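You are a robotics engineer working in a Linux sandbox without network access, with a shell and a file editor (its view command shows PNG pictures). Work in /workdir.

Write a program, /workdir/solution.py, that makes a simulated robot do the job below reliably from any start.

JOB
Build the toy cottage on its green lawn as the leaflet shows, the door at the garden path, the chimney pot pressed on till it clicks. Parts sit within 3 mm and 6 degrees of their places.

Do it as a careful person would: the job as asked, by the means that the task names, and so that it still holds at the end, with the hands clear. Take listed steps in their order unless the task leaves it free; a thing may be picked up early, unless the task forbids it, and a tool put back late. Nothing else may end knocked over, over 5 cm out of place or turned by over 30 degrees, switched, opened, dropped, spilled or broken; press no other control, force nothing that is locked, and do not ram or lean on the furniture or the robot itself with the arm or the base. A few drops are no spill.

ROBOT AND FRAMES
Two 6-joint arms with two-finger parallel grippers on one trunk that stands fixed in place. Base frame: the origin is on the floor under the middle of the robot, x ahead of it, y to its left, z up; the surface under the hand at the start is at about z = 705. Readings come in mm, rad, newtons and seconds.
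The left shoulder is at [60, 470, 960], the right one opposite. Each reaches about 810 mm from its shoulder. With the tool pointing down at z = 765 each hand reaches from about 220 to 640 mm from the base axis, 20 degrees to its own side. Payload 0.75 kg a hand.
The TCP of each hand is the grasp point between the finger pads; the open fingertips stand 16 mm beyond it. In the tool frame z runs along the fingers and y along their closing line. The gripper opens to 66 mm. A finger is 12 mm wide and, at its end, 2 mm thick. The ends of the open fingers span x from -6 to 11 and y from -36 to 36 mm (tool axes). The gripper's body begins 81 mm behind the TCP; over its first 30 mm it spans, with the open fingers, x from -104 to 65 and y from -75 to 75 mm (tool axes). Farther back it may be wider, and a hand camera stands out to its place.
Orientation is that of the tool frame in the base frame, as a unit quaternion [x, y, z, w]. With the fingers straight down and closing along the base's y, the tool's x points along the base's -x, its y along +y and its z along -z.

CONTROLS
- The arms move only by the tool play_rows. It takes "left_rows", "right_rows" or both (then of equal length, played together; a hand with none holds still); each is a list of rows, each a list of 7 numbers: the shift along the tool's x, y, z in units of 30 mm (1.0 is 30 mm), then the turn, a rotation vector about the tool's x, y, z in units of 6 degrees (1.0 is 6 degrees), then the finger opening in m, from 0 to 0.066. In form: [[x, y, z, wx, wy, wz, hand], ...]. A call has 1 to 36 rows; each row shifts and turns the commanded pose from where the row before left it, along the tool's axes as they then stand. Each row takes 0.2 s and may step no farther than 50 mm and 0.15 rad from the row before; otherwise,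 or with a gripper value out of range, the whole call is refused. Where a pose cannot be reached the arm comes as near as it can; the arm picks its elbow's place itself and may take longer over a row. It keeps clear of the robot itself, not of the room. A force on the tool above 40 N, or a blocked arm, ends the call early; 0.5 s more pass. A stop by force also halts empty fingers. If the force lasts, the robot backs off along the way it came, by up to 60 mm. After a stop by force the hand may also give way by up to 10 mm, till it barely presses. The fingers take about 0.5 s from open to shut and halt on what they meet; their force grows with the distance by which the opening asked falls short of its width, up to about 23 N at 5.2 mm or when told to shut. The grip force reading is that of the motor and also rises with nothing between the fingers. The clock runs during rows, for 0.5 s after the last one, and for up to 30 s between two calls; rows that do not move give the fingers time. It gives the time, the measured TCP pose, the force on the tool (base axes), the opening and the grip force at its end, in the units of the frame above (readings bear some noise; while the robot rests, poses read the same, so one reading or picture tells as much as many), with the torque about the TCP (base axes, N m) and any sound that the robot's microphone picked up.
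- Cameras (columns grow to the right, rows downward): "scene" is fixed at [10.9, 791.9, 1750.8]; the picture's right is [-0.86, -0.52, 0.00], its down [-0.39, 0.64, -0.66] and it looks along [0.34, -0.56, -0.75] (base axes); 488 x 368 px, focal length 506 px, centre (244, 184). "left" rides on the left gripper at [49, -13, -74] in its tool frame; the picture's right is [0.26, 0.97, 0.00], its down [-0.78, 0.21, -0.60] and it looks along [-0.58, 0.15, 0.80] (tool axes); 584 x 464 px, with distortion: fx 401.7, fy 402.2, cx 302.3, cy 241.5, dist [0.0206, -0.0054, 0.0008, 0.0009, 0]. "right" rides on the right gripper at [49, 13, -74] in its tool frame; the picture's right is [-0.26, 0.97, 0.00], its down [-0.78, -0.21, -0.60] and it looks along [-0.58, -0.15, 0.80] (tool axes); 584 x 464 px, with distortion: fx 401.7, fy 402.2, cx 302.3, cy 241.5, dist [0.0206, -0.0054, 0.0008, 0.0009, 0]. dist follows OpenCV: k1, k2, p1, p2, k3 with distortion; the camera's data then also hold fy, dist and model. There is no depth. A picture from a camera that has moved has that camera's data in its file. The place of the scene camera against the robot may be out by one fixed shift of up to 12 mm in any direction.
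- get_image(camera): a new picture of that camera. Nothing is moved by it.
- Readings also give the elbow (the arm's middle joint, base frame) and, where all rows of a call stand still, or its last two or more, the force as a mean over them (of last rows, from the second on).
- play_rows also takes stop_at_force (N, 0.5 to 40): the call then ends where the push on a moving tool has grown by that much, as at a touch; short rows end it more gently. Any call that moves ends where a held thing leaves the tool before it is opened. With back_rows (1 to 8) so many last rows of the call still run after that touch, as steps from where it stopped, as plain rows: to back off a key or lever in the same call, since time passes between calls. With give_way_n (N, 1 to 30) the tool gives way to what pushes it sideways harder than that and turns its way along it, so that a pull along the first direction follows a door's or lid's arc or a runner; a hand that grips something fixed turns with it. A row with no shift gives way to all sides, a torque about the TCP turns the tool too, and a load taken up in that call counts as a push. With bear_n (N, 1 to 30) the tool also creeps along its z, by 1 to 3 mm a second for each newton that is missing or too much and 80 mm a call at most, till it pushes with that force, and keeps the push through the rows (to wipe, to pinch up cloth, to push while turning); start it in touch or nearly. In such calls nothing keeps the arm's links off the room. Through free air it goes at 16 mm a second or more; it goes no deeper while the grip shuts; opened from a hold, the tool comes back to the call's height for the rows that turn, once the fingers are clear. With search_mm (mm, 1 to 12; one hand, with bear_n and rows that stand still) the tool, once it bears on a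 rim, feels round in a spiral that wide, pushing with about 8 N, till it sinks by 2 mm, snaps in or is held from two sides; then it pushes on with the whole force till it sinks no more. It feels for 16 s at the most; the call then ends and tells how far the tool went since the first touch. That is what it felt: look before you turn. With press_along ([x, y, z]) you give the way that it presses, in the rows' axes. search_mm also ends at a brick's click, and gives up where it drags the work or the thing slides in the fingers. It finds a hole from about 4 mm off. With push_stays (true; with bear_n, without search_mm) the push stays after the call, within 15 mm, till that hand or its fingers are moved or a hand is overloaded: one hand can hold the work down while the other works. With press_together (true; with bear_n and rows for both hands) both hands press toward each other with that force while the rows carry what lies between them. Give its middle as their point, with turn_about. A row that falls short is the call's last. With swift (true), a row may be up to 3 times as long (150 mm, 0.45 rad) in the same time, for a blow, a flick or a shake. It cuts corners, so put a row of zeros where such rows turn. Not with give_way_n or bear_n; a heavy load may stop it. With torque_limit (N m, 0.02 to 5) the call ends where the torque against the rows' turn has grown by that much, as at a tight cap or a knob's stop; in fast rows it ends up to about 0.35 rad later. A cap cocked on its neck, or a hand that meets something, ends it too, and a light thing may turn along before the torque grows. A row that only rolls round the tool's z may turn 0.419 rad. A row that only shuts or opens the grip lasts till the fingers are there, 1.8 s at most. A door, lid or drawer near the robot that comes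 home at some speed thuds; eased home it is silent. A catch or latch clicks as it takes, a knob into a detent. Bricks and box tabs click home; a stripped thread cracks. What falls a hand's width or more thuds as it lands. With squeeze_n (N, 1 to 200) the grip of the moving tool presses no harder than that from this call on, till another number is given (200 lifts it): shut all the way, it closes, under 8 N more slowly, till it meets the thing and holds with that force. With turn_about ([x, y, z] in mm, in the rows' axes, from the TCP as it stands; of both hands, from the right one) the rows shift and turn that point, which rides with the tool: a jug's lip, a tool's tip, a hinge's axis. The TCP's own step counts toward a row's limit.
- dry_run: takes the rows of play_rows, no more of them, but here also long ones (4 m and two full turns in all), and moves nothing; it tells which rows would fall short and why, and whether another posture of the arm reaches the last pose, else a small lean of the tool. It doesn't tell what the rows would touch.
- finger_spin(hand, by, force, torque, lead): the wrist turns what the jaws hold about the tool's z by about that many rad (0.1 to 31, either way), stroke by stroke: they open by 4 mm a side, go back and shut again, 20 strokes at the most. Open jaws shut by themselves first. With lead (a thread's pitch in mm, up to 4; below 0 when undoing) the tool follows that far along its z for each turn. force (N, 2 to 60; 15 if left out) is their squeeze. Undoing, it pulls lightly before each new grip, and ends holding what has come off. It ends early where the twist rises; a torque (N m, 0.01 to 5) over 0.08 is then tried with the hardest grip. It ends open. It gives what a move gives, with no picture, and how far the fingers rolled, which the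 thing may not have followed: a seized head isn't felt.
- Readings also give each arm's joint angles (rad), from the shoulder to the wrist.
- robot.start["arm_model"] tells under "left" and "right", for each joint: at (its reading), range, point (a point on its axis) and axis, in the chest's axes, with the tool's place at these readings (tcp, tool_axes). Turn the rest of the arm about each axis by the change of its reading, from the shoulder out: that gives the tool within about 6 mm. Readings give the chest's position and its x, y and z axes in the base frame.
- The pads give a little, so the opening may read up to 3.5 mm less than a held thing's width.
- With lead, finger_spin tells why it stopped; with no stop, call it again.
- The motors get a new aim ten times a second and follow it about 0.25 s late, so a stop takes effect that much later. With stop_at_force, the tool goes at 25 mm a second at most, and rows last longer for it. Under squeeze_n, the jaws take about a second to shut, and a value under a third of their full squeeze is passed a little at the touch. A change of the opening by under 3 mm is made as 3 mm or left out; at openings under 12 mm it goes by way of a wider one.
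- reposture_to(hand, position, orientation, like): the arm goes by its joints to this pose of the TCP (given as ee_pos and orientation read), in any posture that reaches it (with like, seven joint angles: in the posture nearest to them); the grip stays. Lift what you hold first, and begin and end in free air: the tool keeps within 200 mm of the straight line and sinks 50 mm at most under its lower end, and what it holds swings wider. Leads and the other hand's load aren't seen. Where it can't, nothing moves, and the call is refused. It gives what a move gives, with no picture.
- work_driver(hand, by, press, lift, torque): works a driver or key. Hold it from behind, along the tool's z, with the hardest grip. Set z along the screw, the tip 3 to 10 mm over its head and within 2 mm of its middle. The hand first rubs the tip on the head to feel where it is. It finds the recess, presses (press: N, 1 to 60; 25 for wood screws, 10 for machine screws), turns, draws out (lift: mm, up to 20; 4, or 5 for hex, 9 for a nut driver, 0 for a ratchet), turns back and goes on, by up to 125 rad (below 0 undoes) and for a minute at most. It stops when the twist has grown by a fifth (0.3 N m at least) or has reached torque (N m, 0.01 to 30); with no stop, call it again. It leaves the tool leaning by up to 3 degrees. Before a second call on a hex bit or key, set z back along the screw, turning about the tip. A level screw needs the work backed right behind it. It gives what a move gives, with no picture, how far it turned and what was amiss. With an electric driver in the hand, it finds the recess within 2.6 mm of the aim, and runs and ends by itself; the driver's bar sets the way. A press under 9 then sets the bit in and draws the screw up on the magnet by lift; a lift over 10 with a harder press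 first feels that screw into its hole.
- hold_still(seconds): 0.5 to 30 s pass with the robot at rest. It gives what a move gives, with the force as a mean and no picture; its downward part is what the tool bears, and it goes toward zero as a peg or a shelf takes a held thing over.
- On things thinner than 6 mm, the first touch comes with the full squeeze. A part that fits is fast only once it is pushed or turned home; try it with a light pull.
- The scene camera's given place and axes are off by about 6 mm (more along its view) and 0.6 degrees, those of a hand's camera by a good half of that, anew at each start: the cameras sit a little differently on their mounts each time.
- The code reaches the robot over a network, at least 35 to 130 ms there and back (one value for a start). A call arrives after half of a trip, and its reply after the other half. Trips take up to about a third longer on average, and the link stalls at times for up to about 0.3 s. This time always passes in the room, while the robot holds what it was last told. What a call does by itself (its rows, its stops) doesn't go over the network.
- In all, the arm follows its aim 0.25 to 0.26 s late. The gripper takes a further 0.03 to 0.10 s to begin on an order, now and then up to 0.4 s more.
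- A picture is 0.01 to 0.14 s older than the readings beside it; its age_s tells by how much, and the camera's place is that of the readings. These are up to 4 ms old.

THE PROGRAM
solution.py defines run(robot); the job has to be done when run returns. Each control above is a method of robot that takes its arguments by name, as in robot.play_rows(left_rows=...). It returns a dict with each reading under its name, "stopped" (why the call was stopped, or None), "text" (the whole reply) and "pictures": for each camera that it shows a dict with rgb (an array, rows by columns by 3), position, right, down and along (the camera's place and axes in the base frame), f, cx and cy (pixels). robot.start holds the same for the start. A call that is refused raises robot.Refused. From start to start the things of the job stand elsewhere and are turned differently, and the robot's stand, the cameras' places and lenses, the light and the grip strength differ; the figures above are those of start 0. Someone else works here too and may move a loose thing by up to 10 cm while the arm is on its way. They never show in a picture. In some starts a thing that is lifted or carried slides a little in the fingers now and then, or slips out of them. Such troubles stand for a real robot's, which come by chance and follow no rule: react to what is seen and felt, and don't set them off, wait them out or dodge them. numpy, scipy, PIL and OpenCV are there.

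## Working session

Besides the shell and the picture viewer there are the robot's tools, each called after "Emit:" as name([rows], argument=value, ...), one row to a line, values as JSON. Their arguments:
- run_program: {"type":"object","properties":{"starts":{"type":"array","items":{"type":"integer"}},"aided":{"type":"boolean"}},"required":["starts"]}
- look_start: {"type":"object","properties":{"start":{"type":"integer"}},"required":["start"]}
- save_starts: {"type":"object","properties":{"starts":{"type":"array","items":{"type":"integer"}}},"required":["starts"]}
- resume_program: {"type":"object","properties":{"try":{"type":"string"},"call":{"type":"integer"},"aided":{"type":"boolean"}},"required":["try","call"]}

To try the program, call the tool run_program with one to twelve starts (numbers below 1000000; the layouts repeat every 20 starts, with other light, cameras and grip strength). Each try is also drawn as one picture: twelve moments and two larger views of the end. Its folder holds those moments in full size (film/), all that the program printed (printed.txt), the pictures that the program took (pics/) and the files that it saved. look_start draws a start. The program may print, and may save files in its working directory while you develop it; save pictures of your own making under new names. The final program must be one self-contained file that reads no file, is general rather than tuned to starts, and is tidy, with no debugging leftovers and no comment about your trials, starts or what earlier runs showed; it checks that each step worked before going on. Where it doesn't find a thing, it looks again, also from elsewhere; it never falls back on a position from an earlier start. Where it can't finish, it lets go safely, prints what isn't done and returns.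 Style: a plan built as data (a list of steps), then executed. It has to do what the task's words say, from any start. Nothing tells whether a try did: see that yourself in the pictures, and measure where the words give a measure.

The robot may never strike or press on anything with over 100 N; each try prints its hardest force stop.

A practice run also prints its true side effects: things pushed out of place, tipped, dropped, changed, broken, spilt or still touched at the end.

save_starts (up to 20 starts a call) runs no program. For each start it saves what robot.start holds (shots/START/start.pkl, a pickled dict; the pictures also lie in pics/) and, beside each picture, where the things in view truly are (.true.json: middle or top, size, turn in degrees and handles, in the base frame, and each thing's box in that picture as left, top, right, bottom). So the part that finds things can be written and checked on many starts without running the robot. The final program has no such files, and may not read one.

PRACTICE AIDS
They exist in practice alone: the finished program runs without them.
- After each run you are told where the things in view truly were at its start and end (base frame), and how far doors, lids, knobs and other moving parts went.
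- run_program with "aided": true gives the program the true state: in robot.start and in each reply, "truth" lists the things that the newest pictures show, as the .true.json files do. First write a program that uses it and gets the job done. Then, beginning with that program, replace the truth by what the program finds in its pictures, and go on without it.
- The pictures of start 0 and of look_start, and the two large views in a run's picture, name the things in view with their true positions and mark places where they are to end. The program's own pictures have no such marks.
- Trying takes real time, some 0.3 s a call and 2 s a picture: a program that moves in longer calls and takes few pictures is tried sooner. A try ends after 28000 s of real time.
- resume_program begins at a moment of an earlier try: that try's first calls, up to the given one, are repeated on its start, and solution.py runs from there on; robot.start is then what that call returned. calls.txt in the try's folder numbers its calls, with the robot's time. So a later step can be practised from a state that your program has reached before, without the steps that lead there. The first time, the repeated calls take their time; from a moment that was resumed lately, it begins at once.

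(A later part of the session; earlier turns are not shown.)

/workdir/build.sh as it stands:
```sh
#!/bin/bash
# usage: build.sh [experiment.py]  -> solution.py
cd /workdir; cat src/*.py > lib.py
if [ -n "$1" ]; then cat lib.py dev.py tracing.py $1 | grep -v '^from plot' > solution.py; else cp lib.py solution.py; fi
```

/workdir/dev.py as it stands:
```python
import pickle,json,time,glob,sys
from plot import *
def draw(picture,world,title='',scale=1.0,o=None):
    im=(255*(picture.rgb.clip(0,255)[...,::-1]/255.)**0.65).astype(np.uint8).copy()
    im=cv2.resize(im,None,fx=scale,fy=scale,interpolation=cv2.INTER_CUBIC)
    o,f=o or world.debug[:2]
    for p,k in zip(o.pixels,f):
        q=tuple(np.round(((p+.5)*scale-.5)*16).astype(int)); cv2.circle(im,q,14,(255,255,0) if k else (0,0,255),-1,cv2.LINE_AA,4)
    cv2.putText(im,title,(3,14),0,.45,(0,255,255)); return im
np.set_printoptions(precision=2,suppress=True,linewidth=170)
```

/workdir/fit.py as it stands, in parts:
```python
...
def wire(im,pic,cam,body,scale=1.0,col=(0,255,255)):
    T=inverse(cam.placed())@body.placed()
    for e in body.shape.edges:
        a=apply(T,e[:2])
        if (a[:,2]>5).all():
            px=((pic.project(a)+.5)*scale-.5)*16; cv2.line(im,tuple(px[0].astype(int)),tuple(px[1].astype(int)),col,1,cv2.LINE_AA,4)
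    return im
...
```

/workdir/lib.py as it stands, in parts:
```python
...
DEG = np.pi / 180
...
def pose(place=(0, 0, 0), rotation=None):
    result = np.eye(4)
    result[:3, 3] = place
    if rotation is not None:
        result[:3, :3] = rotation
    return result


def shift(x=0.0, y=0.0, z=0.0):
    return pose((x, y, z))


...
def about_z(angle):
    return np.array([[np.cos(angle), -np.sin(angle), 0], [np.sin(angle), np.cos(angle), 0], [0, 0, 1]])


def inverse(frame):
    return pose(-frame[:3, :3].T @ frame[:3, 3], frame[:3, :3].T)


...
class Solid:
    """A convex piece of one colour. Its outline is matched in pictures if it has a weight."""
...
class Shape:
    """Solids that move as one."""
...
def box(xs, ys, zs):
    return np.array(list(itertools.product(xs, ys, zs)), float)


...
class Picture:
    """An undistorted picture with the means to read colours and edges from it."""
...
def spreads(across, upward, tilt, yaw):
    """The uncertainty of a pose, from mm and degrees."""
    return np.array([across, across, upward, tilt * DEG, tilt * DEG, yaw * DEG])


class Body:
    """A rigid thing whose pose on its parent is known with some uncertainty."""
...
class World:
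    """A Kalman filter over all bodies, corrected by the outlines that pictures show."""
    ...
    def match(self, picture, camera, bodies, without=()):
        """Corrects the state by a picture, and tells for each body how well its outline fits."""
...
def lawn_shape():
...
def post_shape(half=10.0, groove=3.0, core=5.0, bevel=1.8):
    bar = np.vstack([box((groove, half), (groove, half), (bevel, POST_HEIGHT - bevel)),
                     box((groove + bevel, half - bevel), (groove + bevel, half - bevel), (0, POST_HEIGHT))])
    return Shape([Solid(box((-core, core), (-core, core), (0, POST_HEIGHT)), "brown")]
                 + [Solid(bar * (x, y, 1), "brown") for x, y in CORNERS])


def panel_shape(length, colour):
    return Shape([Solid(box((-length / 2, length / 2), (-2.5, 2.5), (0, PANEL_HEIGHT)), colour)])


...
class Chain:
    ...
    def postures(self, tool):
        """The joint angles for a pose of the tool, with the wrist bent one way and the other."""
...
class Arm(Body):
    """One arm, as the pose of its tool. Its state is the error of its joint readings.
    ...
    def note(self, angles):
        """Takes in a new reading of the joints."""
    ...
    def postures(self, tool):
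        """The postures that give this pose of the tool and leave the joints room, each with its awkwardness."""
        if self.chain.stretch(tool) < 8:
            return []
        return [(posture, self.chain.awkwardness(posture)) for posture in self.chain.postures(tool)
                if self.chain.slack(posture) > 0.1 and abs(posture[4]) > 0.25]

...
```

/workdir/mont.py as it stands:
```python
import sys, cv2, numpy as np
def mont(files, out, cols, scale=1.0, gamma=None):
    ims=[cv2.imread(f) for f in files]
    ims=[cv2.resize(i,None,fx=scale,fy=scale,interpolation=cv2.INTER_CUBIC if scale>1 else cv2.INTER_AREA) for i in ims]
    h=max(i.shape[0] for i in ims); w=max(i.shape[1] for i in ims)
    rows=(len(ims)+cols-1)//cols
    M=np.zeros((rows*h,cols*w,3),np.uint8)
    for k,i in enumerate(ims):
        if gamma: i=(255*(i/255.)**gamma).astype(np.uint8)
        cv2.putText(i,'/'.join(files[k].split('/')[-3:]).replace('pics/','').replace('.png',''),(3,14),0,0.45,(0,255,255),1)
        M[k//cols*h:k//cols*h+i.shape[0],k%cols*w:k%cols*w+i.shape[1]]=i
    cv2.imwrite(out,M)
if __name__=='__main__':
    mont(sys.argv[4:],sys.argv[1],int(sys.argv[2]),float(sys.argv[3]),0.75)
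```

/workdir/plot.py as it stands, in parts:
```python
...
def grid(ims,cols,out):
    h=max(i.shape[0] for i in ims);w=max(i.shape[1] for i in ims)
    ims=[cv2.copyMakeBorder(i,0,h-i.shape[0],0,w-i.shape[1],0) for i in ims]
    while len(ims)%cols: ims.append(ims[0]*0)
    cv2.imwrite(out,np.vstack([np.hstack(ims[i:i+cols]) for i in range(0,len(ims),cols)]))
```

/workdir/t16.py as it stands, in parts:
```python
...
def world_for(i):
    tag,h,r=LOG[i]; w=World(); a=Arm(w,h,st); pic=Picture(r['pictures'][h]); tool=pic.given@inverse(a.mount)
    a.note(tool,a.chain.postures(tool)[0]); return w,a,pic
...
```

```bash
cd /workdir && python3 -c "
import pickle,numpy as np
L=pickle.load(open('layouts.pkl','rb'))
for n in range(20):
    T=L[n]; g=lambda s:[t for t in T if s in t['name']]
    f=lambda t:'(%d,%d,%d y%d t%d)'%(*t['centre'],t['yaw'],t.get('tilt',0))
    print(n,'lawn',[f(t) for t in g('lawn')],'trays',[f(t) for t in g('tray')],'roof',[f(t) for t in g('roof')],'pot',[f(t) for t in g('pot')])
    print('   posts',[f(t) for t in g('post')],'other',[(t['name'],t['centre']) for t in T if not any(s in t['name'] for s in ['lawn','tray','roof','pot','post','panel','drawer'])])
"; cat plot.py; python3 - <<'E'
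import pickle
LOG=pickle.load(open('/workdir/runs/002_start1/log.pkl','rb'))
print([(i,t,h) for i,(t,h,r) in enumerate(LOG)])
E
ls runs/002_start1/pics | head -100
```

```text
0 lawn ['(441,-9,716 y-101 t0)'] trays ['(435,289,716 y-91 t0)', '(440,-313,712 y-88 t0)'] roof ['(459,-287,752 y-74 t0)'] pot ['(421,-431,720 y-79 t88)']
   posts ['(355,195,760 y-91 t0)', '(407,194,760 y-91 t0)', '(459,193,760 y-91 t0)', '(511,192,760 y-91 t0)'] other [('blue stacking ring', [635.0, -220.0, 714.0])]
1 lawn ['(355,84,716 y-83 t0)'] trays ['(336,362,716 y-93 t0)', '(314,-242,712 y-88 t0)'] roof ['(305,-269,752 y138 t0)'] pot ['(347,-426,714 y89 t88)']
   posts ['(253,271,760 y-93 t0)', '(305,268,760 y-93 t0)', '(357,266,760 y-93 t0)', '(409,263,760 y-93 t0)'] other [('blue stacking ring', [535.0, -170.0, 714.0]), ('green stacking ring', [615.0, -115.0, 714.0]), ('leaflet', [655.0, 186.0, 838.0])]
2 lawn ['(418,55,716 y-87 t0)'] trays ['(384,323,716 y-90 t0)', '(379,-239,712 y-87 t0)'] roof ['(419,-165,752 y-176 t0)'] pot ['(372,-451,714 y171 t88)']
   posts ['(306,228,760 y-90 t0)', '(358,228,760 y-90 t0)', '(410,228,760 y-90 t0)', '(462,228,760 y-90 t0)'] other [('leaflet', [649.0, 187.0, 838.0]), ('blue stacking ring', [585.0, -170.0, 714.0]), ('green stacking ring', [665.0, -115.0, 714.0])]
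3 lawn ['(401,100,716 y-112 t0)'] trays ['(433,401,716 y-93 t0)', '(423,-208,712 y-92 t0)'] roof ['(463,-226,752 y-109 t0)'] pot ['(331,-260,720 y-129 t88)']
   posts ['(351,310,760 y-93 t0)', '(403,307,760 y-93 t0)', '(455,305,760 y-93 t0)', '(507,302,760 y-93 t0)'] other [('leaflet', [689.0, 240.0, 838.0])]
4 lawn ['(346,-18,716 y109 t0)'] trays ['(382,289,716 y-95 t0)', '(394,-307,712 y-93 t0)'] roof ['(415,-283,752 y-79 t0)'] pot ['(298,-302,720 y-56 t88)']
   posts ['(297,200,760 y-95 t0)', '(349,196,760 y-95 t0)', '(401,192,760 y-95 t0)', '(452,188,760 y-95 t0)'] other [('leaflet', [693.0, 143.0, 838.0]), ('teal fish ball', [778.0, 534.0, 756.0])]
5 lawn ['(352,27,716 y75 t0)'] trays ['(335,353,716 y-94 t0)', '(343,-258,712 y-91 t0)'] roof ['(396,-246,752 y89 t0)'] pot ['(248,-243,720 y165 t88)']
   posts ['(250,263,760 y-94 t0)', '(302,260,760 y-94 t0)', '(354,256,760 y-94 t0)', '(406,253,760 y-94 t0)'] other [('blue stacking ring', [535.0, -170.0, 714.0]), ('leaflet', [654.0, 187.0, 838.0]), ('green stacking ring', [615.0, -115.0, 714.0])]
6 lawn ['(421,34,716 y-32 t0)'] trays ['(391,366,716 y-94 t0)', '(364,-270,712 y-89 t0)'] roof ['(375,-228,752 y-153 t0)'] pot ['(325,-386,720 y51 t88)']
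   posts ['(307,276,760 y-94 t0)', '(358,273,760 y-94 t0)', '(410,269,760 y-94 t0)', '(462,266,760 y-94 t0)'] other [('blue stacking ring', [585.0, -170.0, 714.0]), ('leaflet', [675.0, 182.0, 838.0]), ('green stacking ring', [665.0, -115.0, 714.0])]
7 lawn ['(441,143,716 y77 t0)'] trays ['(435,458,716 y-100 t0)', '(435,-150,712 y-90 t0)'] roof ['(418,-139,752 y-63 t0)'] pot ['(444,-340,715 y-23 t88)']
   posts ['(341,379,760 y-100 t0)', '(392,370,760 y-100 t0)', '(443,360,760 y-100 t0)', '(494,351,760 y-100 t0)'] other [('blue stacking ring', [635.0, -70.0, 714.0])]
8 lawn ['(484,81,716 y-7 t0)'] trays ['(485,380,716 y-90 t0)', '(470,-208,712 y-85 t0)'] roof ['(488,-182,752 y-71 t0)'] pot ['(393,-326,720 y128 t88)']
   posts ['(407,285,760 y-90 t0)', '(459,285,760 y-90 t0)', '(511,285,760 y-90 t0)', '(563,285,760 y-90 t0)'] other []
9 lawn ['(520,-3,716 y-77 t0)'] trays ['(489,300,716 y-86 t0)', '(473,-297,712 y-87 t0)'] roof ['(438,-252,752 y12 t0)'] pot ['(436,-489,715 y-118 t88)']
   posts ['(417,200,760 y-86 t0)', '(469,203,760 y-86 t0)', '(521,207,760 y-86 t0)', '(573,210,760 y-86 t0)'] other []
10 lawn ['(439,127,716 y-158 t0)'] trays ['(455,-166,712 y-90 t0)', '(438,419,716 y-89 t0)'] roof ['(452,-139,752 y54 t0)'] pot ['(442,-289,720 y-90 t88)']
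   posts ['(362,322,760 y-89 t0)', '(414,323,760 y-89 t0)', '(466,324,760 y-89 t0)', '(518,325,760 y-89 t0)'] other [('blue stacking ring', [635.0, -70.0, 714.0])]
11 lawn ['(314,-53,716 y-100 t0)'] trays ['(340,266,716 y-91 t0)', '(322,-345,712 y-88 t0)'] roof ['(280,-311,752 y-96 t0)'] pot ['(332,-442,720 y17 t88)']
   posts ['(260,173,760 y-91 t0)', '(312,171,760 y-91 t0)', '(364,170,760 y-91 t0)', '(416,169,760 y-91 t0)'] other [('blue stacking ring', [535.0, -220.0, 714.0]), ('green stacking ring', [615.0, -165.0, 714.0]), ('red cube block', [580.0, -290.0, 721.0])]
12 lawn ['(473,45,716 y77 t0)'] trays ['(485,380,716 y-90 t0)', '(485,-245,712 y-92 t0)'] roof ['(519,-216,752 y-100 t0)'] pot ['(388,-162,720 y-145 t88)']
   posts ['(407,285,760 y-90 t0)', '(459,285,760 y-90 t0)', '(511,285,760 y-90 t0)', '(563,285,760 y-90 t0)'] other []
13 lawn ['(444,-18,716 y2 t0)'] trays ['(424,-279,712 y-91 t0)', '(440,242,716 y-91 t0)'] roof ['(384,-239,752 y104 t0)'] pot []
   posts ['(360,148,760 y-91 t0)', '(412,147,760 y-91 t0)', '(464,146,760 y-91 t0)', '(516,145,760 y-91 t0)'] other [('blue stacking ring', [635.0, -220.0, 714.0]), ('leaflet', [722.0, 146.0, 838.0]), ('green stacking ring', [715.0, -165.0, 714.0])]
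14 lawn ['(353,-23,716 y-79 t0)'] trays ['(386,298,716 y-96 t0)', '(401,-301,712 y-89 t0)'] roof ['(425,-302,752 y-2 t0)'] pot ['(315,-350,720 y99 t88)']
   posts ['(299,211,760 y-96 t0)', '(351,206,760 y-96 t0)', '(403,201,760 y-96 t0)', '(454,196,760 y-96 t0)'] other [('leaflet', [655.0, 121.0, 838.0]), ('blue stacking ring', [585.0, -220.0, 714.0])]
15 lawn ['(443,81,716 y-89 t0)'] trays ['(443,355,716 y-91 t0)', '(435,-200,712 y-90 t0)'] roof ['(470,-282,752 y179 t0)'] pot ['(379,-387,714 y142 t88)']
   posts ['(363,262,760 y-91 t0)', '(415,261,760 y-91 t0)', '(467,260,760 y-91 t0)', '(519,259,760 y-91 t0)'] other [('leaflet', [729.0, 239.0, 838.0]), ('blue stacking ring', [635.0, -120.0, 714.0])]
16 lawn ['(422,45,716 y-179 t0)'] trays ['(384,330,716 y-100 t0)', '(385,-250,712 y-90 t0)'] roof ['(362,-209,752 y-33 t0)'] pot ['(288,-446,714 y-168 t88)']
   posts ['(290,251,760 y-100 t0)', '(341,242,760 y-100 t0)', '(392,232,760 y-100 t0)', '(443,223,760 y-100 t0)'] other [('blue stacking ring', [585.0, -170.0, 714.0]), ('leaflet', [701.0, 201.0, 838.0]), ('green stacking ring', [665.0, -115.0, 714.0])]
17 lawn ['(498,21,716 y20 t0)'] trays ['(492,336,716 y-93 t0)', '(501,-281,712 y-92 t0)'] roof ['(522,-257,752 y-78 t0)'] pot ['(398,-301,720 y60 t88)']
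   posts ['(409,245,760 y-93 t0)', '(461,242,760 y-93 t0)', '(513,240,760 y-93 t0)', '(565,237,760 y-93 t0)'] other []
18 lawn ['(343,46,716 y103 t0)'] trays ['(387,327,716 y-91 t0)', '(391,-256,712 y-93 t0)'] roof ['(368,-201,752 y-18 t0)'] pot ['(326,-352,723 y-93 t0)']
   posts ['(308,233,760 y-91 t0)', '(360,232,760 y-91 t0)', '(412,231,760 y-91 t0)', '(464,231,760 y-91 t0)'] other [('leaflet', [665.0, 199.0, 838.0]), ('blue stacking ring', [585.0, -170.0, 714.0])]
19 lawn ['(417,46,716 y-90 t0)'] trays ['(385,330,716 y-90 t0)', '(394,-276,712 y-94 t0)'] roof ['(381,-278,752 y156 t0)'] pot []
   posts ['(307,235,760 y-90 t0)', '(359,235,760 y-90 t0)', '(411,235,760 y-90 t0)', '(463,235,760 y-90 t0)'] other [('leaflet', [686.0, 175.0, 838.0])]
import cv2,numpy as np
COL=[(200,0,0),(0,0,220),(0,150,0),(0,150,220),(180,0,180),(120,120,0),(0,0,0)]
def panel(series,title='',w=480,h=320,line=True):
    im=np.full((h,w,3),255,np.uint8)
    X=np.concatenate([np.asarray(s[0],float) for s in series]);Y=np.concatenate([np.asarray(s[1],float) for s in series])
    x0,x1,y0,y1=np.nanmin(X),np.nanmax(X)+1e-9,np.nanmin(Y),np.nanmax(Y)+1e-9
    f=lambda x,y:(int(45+(x-x0)/(x1-x0)*(w-55)),int(h-20-(y-y0)/(y1-y0)*(h-40)))
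    for t in np.linspace(0,1,5):
        y=y0+t*(y1-y0);cv2.line(im,f(x0,y),f(x1,y),(225,)*3);cv2.putText(im,'%.3g'%y,(0,f(x0,y)[1]),0,.35,(0,0,0))
        x=x0+t*(x1-x0);cv2.line(im,f(x,y0),f(x,y1),(225,)*3);cv2.putText(im,'%.3g'%x,(f(x,y0)[0]-15,h-5),0,.35,(0,0,0))
    if y0<0<y1: cv2.line(im,f(x0,0),f(x1,0),(150,)*3)
    for k,(x,y) in enumerate(series):
        P=[f(a,b) for a,b in zip(x,y) if np.isfinite(b)]
        for p in P: cv2.circle(im,p,2,COL[k%7],-1)
        if line:
            for p,q in zip(P,P[1:]): cv2.line(im,p,q,COL[k%7],1,cv2.LINE_AA)
    cv2.putText(im,title,(50,13),0,.45,(0,0,0));return im
def grid(ims,cols,out):
    h=max(i.shape[0] for i in ims);w=max(i.shape[1] for i in ims)
    ims=[cv2.copyMakeBorder(i,0,h-i.shape[0],0,w-i.shape[1],0) for i in ims]
    while len(ims)%cols: ims.append(ims[0]*0)
    cv2.imwrite(out,np.vstack([np.hstack(ims[i:i+cols]) for i in range(0,len(ims),cols)]))
[(0, 'leaflet', 'left'), (1, 'leaflet', 'left'), (2, 'leaflet', 'left'), (3, 'leaflet', 'left'), (4, 'leaflet', 'left'), (5, 'leaflet', 'left'), (6, 'x', 'left'), (7, 'posts', 'left'), (8, 'posts', 'left'), (9, 'posts', 'left'), (10, 'panels', 'left'), (11, 'panels', 'left'), (12, 'lawn', 'left'), (13, 'lawn', 'left'), (14, 'roof', 'right'), (15, 'roof', 'right'), (16, 'roof', 'right'), (17, 'roof', 'right'), (18, 'roof', 'right'), (19, 'pot', 'right'), (20, 'pot', 'right'), (21, 'pot', 'right')]
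000_left.json
000_left.png
000_right.json
000_right.png
000_scene.json
000_scene.png
007_left.json
007_left.png
009_left.json
009_left.png
011_left.json
011_left.png
013_left.json
013_left.png
016_left.json
016_left.png
018_left.json
018_left.png
019_left.json
019_left.png
023_left.json
023_left.png
025_left.json
025_left.png
027_left.json
027_left.png
031_left.json
031_left.png
033_left.json
033_left.png
037_left.json
037_left.png
039_left.json
039_left.png
043_right.json
043_right.png
045_right.json
045_right.png
047_right.json
047_right.png
050_right.json
050_right.png
052_right.json
052_right.png
056_right.json
056_right.png
058_right.json
058_right.png
061_right.json
061_right.png
```

```bash
cd /workdir && P=runs/002_start1/pics; python3 mont.py v/m1.png 3 1.0 $P/025_left.png $P/027_left.png $P/031_left.png $P/033_left.png $P/037_left.png $P/039_left.png $P/045_right.png $P/047_right.png $P/058_right.png; python3 mont.py v/m2.png 3 1.0 $P/009_left.png $P/011_left.png $P/013_left.png $P/016_left.png $P/018_left.png $P/019_left.png
```

```text
(no output)
```

View /workdir/v/m1.png

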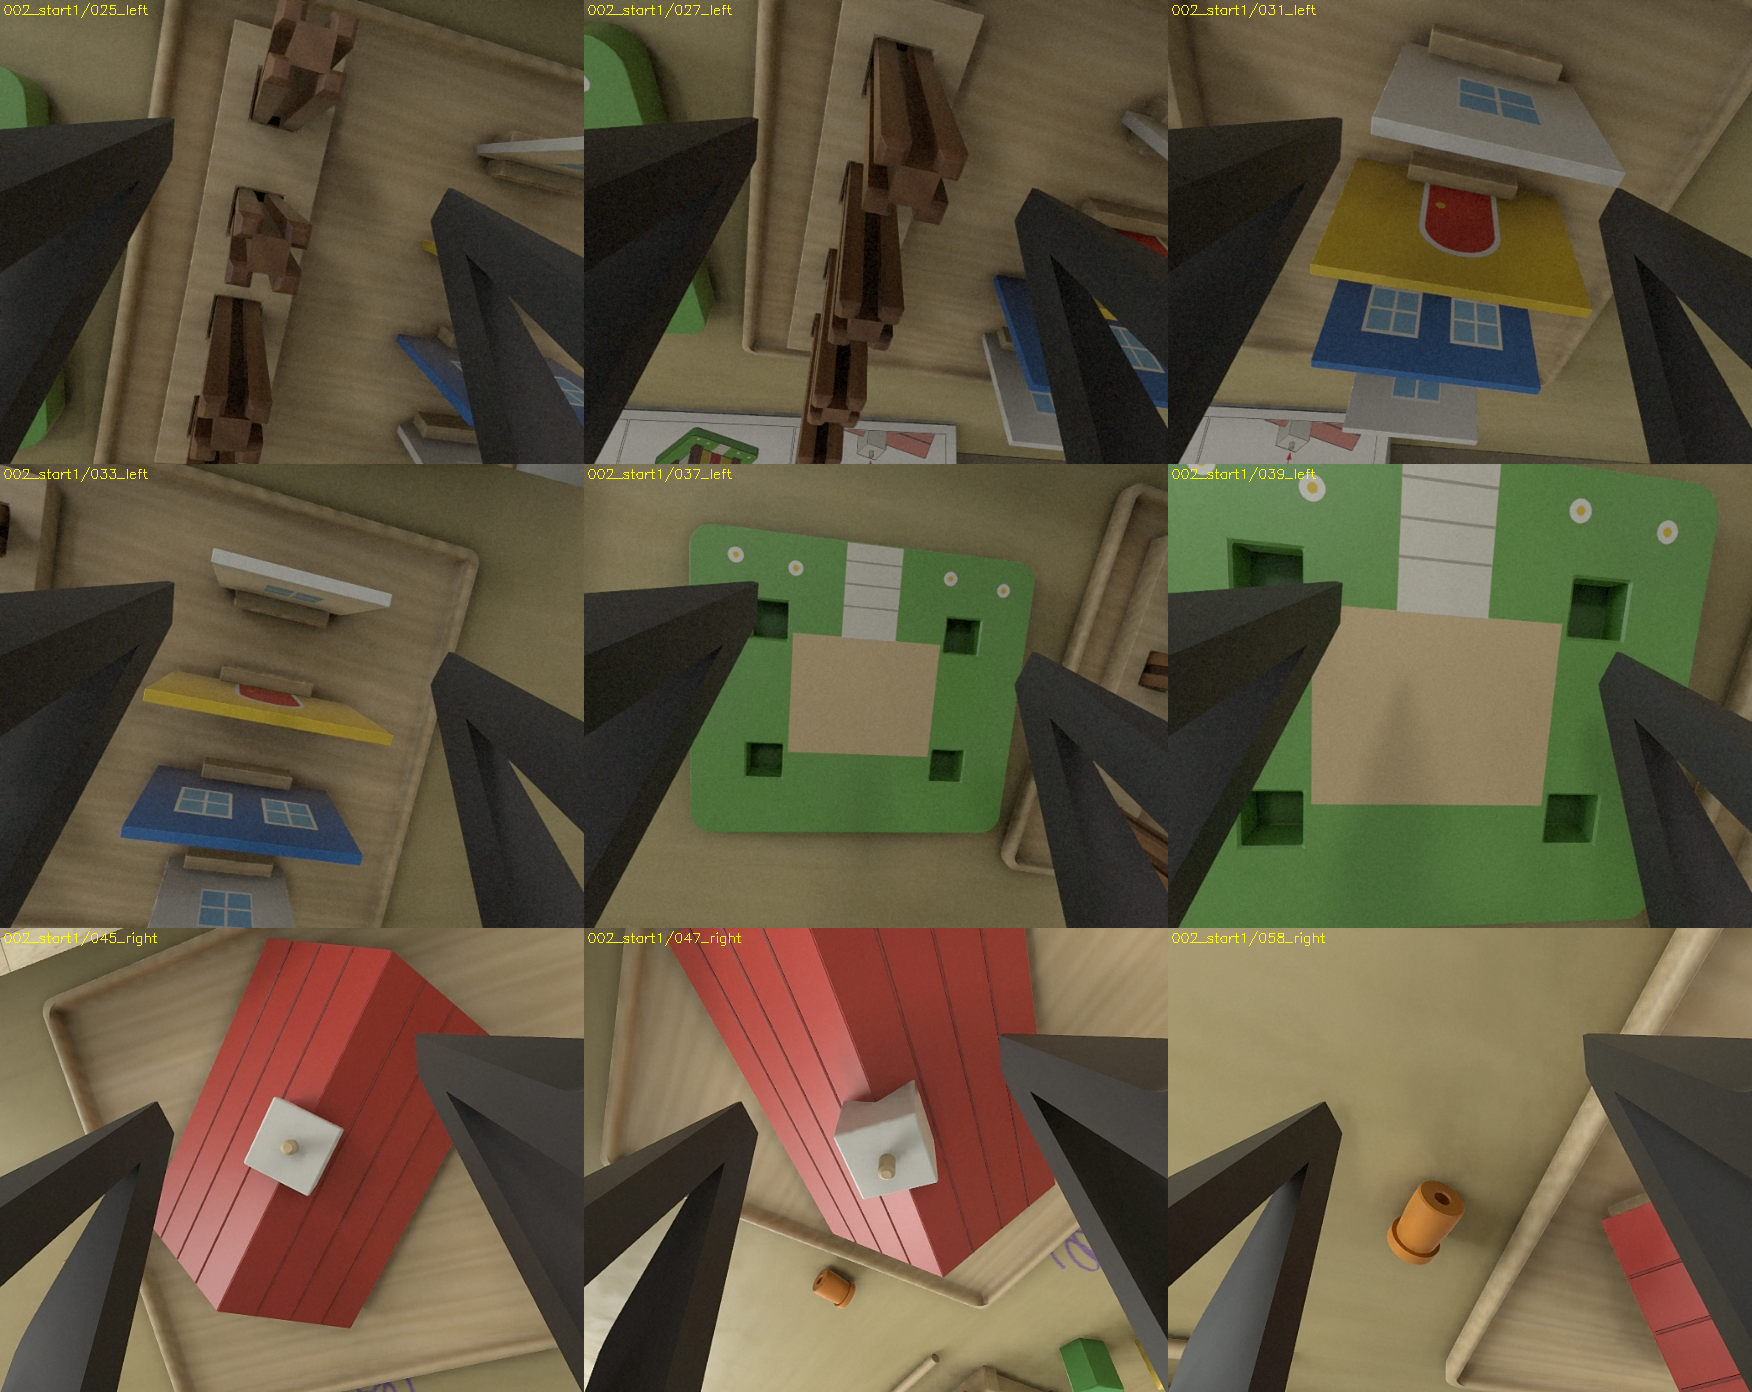

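```bash
cd /workdir && python3 - <<'E'
import pickle,numpy as np
L=pickle.load(open('layouts.pkl','rb'))
for n in range(20):
    T=L[n]; g=lambda s:[t for t in T if s in t['name']]
    tr=sorted(g('tray'),key=lambda t:-t['centre'][1])
    def loc(t,f):
        a=np.radians(f['yaw']); d=np.array(t['centre'][:2])-f['centre'][:2]
        return (int(round(d[0]*np.cos(a)+d[1]*np.sin(a))),int(round(-d[0]*np.sin(a)+d[1]*np.cos(a))))
    print(n,sorted(loc(t,tr[0]) for t in g('post')+g('panel')),'pot',[loc(t,tr[1]) for t in g('pot')],'roof',[loc(t,tr[1]) for t in g('roof')])
E
cat > t21.py <<'E'
from t16 import *
def tray(rim=8,floor=6,top=14):
    return [Solid(box((-150,150),(-130,130),(0,floor)),'wood',0)]+[Solid(box((s*150,s*(150-rim)),(-130,130),(0,top)),'wood',0) for s in (1,-1)]+[Solid(box((-150,150),(s*130,s*(130-rim)),(0,top)),'wood',0) for s in (1,-1)]
def rack(sw=19,sl=104,hl=20,ho=9,ht=18):
    return Shape(tray()+[Solid(box((95-sw,95+sw),(-sl,sl),(6,22)),'wood',0)]+[Solid(box((-45-hl,-45+hl),(y+s*3,y+s*ho),(6,ht)),'wood',0) for y in (-81,-27,27,81) for s in (1,-1)])
ims=[]
for i in (7,8,9,10,11,13):
    w,a,pic=world_for(i) if False else (None,)*3
    tag,h,r=LOG[i]; w=World(); a=Arm(w,h,st); pic=Picture(r['pictures'][h]); a.note(a.chain.postures(pic.given@inverse(a.mount))[0]); w.match(pic,a.camera,a.fingers)
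    R=Body(w,'rack',None,pose((336,362,705),about_z(-93*DEG)),spreads(1,.3,.2,.5),rack())
    ps=[Body(w,'post',R,shift(95,y,6),spreads(.3,.1,.3,1),post_shape()) for y in (-78,-26,26,78)]
    pn=[Body(w,c,R,shift(-45,y,6),spreads(.3,.1,1,.5),panel_shape(l,c)) for y,l,c in ((-81,69,'white'),(-27,99,'yellow'),(27,99,'blue'),(81,69,'white'))]
    lawn=Body(w,'lawn',None,pose((355,84,727),about_z(-83*DEG)),spreads(1,.3,.2,.5),lawn_shape())
    cov=w.covariance.copy()
    for k in range(2):
        w.covariance=cov.copy(); m=w.match(pic,a.camera,ps+pn+[lawn])
    print(i,[(round(x.share,2),int(x.count)) for x in m.values()])
    im=draw(pic,w,scale=1.0); wire(im,pic,a.camera,R); ims.append(im)
grid(ims,3,'v/m1.png')
E
./build.sh && python3 t21.py
```

```text
0 [(-45, -81), (-45, -27), (-44, 27), (-44, 81), (95, -78), (95, -26), (96, 26), (96, 78)] pot [(117, -23)] roof [(-25, 20)]
1 [(-45, -81), (-45, -27), (-45, 27), (-45, 81), (95, -78), (95, -26), (95, 26), (95, 78)] pot [(185, 27)] roof [(27, -10)]
2 [(-45, -81), (-45, -27), (-45, 27), (-45, 81), (95, -78), (95, -26), (95, 26), (95, 78)] pot [(211, -18)] roof [(-72, 44)]
3 [(-45, -80), (-45, -26), (-45, 28), (-45, 82), (95, -77), (95, -25), (95, 27), (95, 79)] pot [(55, -90)] roof [(17, 41)]
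4 [(-45, -27), (-45, 27), (-45, 81), (-44, -81), (95, 27), (95, 79), (96, -77), (96, -25)] pot [(0, -96)] roof [(-25, 20)]
5 [(-45, 26), (-45, 80), (-44, -81), (-44, -27), (95, -26), (95, 26), (95, 78), (96, -79)] pot [(-13, -95)] roof [(-13, 53)]
6 [(-45, -27), (-45, 27), (-45, 81), (-44, -81), (95, -26), (95, 26), (95, 78), (96, -78)] pot [(115, -41)] roof [(-42, 12)]
7 [(-46, -81), (-45, -27), (-45, 27), (-45, 80), (94, -79), (94, -27), (95, 25), (95, 77)] pot [(190, 9)] roof [(-11, -17)]
8 [(-45, -81), (-45, -27), (-45, 27), (-45, 81), (95, -78), (95, -26), (95, 26), (95, 78)] pot [(111, -87)] roof [(-24, 20)]
9 [(-45, -81), (-45, -27), (-45, 80), (-44, 27), (95, -79), (95, -27), (95, 25), (96, 78)] pot [(190, -47)] roof [(-47, -33)]
10 [(-45, 27), (-45, 81), (-44, -81), (-44, -27), (95, 26), (95, 78), (96, -78), (96, -26)] pot [(123, -13)] roof [(-27, -3)]
11 [(-46, -81), (-45, -27), (-44, 27), (-44, 81), (94, -78), (95, -26), (96, 26), (96, 78)] pot [(97, 7)] roof [(-35, -41)]
12 [(-45, -81), (-45, -27), (-45, 27), (-45, 81), (95, -78), (95, -26), (95, 26), (95, 78)] pot [(-80, -100)] roof [(-30, 33)]
13 [(-45, -81), (-45, -27), (-44, 27), (-44, 81), (95, -78), (95, -26), (96, 26), (96, 78)] pot [] roof [(-39, -41)]
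14 [(-46, 81), (-45, 26), (-44, -82), (-44, -28), (94, 78), (95, -25), (95, 27), (96, -77)] pot [(47, -87)] roof [(1, 24)]
15 [(-46, -81), (-46, -27), (-45, 27), (-45, 81), (94, -78), (94, -26), (95, 26), (95, 78)] pot [(187, -56)] roof [(82, 35)]
16 [(-46, -81), (-45, -27), (-45, 27), (-45, 81), (94, -79), (94, -27), (95, 25), (95, 77)] pot [(196, -97)] roof [(-41, -23)]
17 [(-45, -81), (-45, -27), (-45, 27), (-45, 81), (95, -78), (95, -26), (95, 26), (95, 78)] pot [(24, -102)] roof [(-25, 20)]
18 [(-45, -82), (-45, -28), (-45, 80), (-44, 26), (95, -77), (95, -25), (95, 79), (96, 27)] pot [(99, -60)] roof [(-54, -26)]
19 [(-45, -81), (-45, -27), (-45, 27), (-45, 81), (95, -78), (95, -26), (95, 26), (95, 78)] pot [] roof [(3, -13)]
[(0, 'leaflet'), (1, 'leaflet'), (2, 'leaflet'), (3, 'leaflet'), (4, 'leaflet'), (5, 'leaflet'), (6, 'x'), (7, 'posts'), (8, 'posts'), (9, 'posts'), (10, 'panels'), (11, 'panels'), (12, 'lawn'), (13, 'lawn'), (14, 'roof'), (15, 'roof'), (16, 'roof'), (17, 'roof'), (18, 'roof'), (19, 'pot'), (20, 'pot'), (21, 'pot')]
7 [(np.float64(0.71), 40), (np.float64(0.92), 35), (np.float64(0.78), 40), (np.float64(0.89), 54), (np.float64(0.78), 35), (np.float64(1.0), 8), (np.float64(1.0), 15), (np.float64(0.95), 21), (np.float64(1.0), 30)]
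8 [(np.float64(0.94), 46), (np.float64(0.91), 56), (np.float64(0.86), 28), (np.float64(0.0), 0), (np.float64(0.91), 21), (np.float64(1.0), 6), (np.float64(0.78), 27), (np.float64(1.0), 5), (np.float64(0.92), 12)]
9 [(np.float64(0.79), 65), (np.float64(0.98), 46), (np.float64(1.0), 35), (np.float64(0.96), 46), (np.float64(1.0), 16), (np.float64(0.0), 0), (np.float64(1.0), 22), (np.float64(1.0), 26), (np.float64(0.88), 19)]
10 [(np.float64(0.0), 0), (np.float64(0.0), 0), (np.float64(0.0), 0), (np.float64(0.0), 0), (np.float64(0.97), 92), (np.float64(0.97), 111), (np.float64(0.9), 69), (np.float64(0.8), 40), (np.float64(0.0), 0)]
11 [(np.float64(1.0), 0), (np.float64(0.0), 0), (np.float64(0.0), 0), (np.float64(0.0), 0), (np.float64(0.86), 56), (np.float64(0.99), 78), (np.float64(0.92), 82), (np.float64(0.92), 24), (np.float64(0.0), 0)]
13 [(np.float64(0.0), 0), (np.float64(0.0), 0), (np.float64(0.0), 0), (np.float64(0.0), 0), (np.float64(0.0), 0), (np.float64(0.0), 0), (np.float64(0.0), 0), (np.float64(0.0), 0), (np.float64(0.98), 279)]
```

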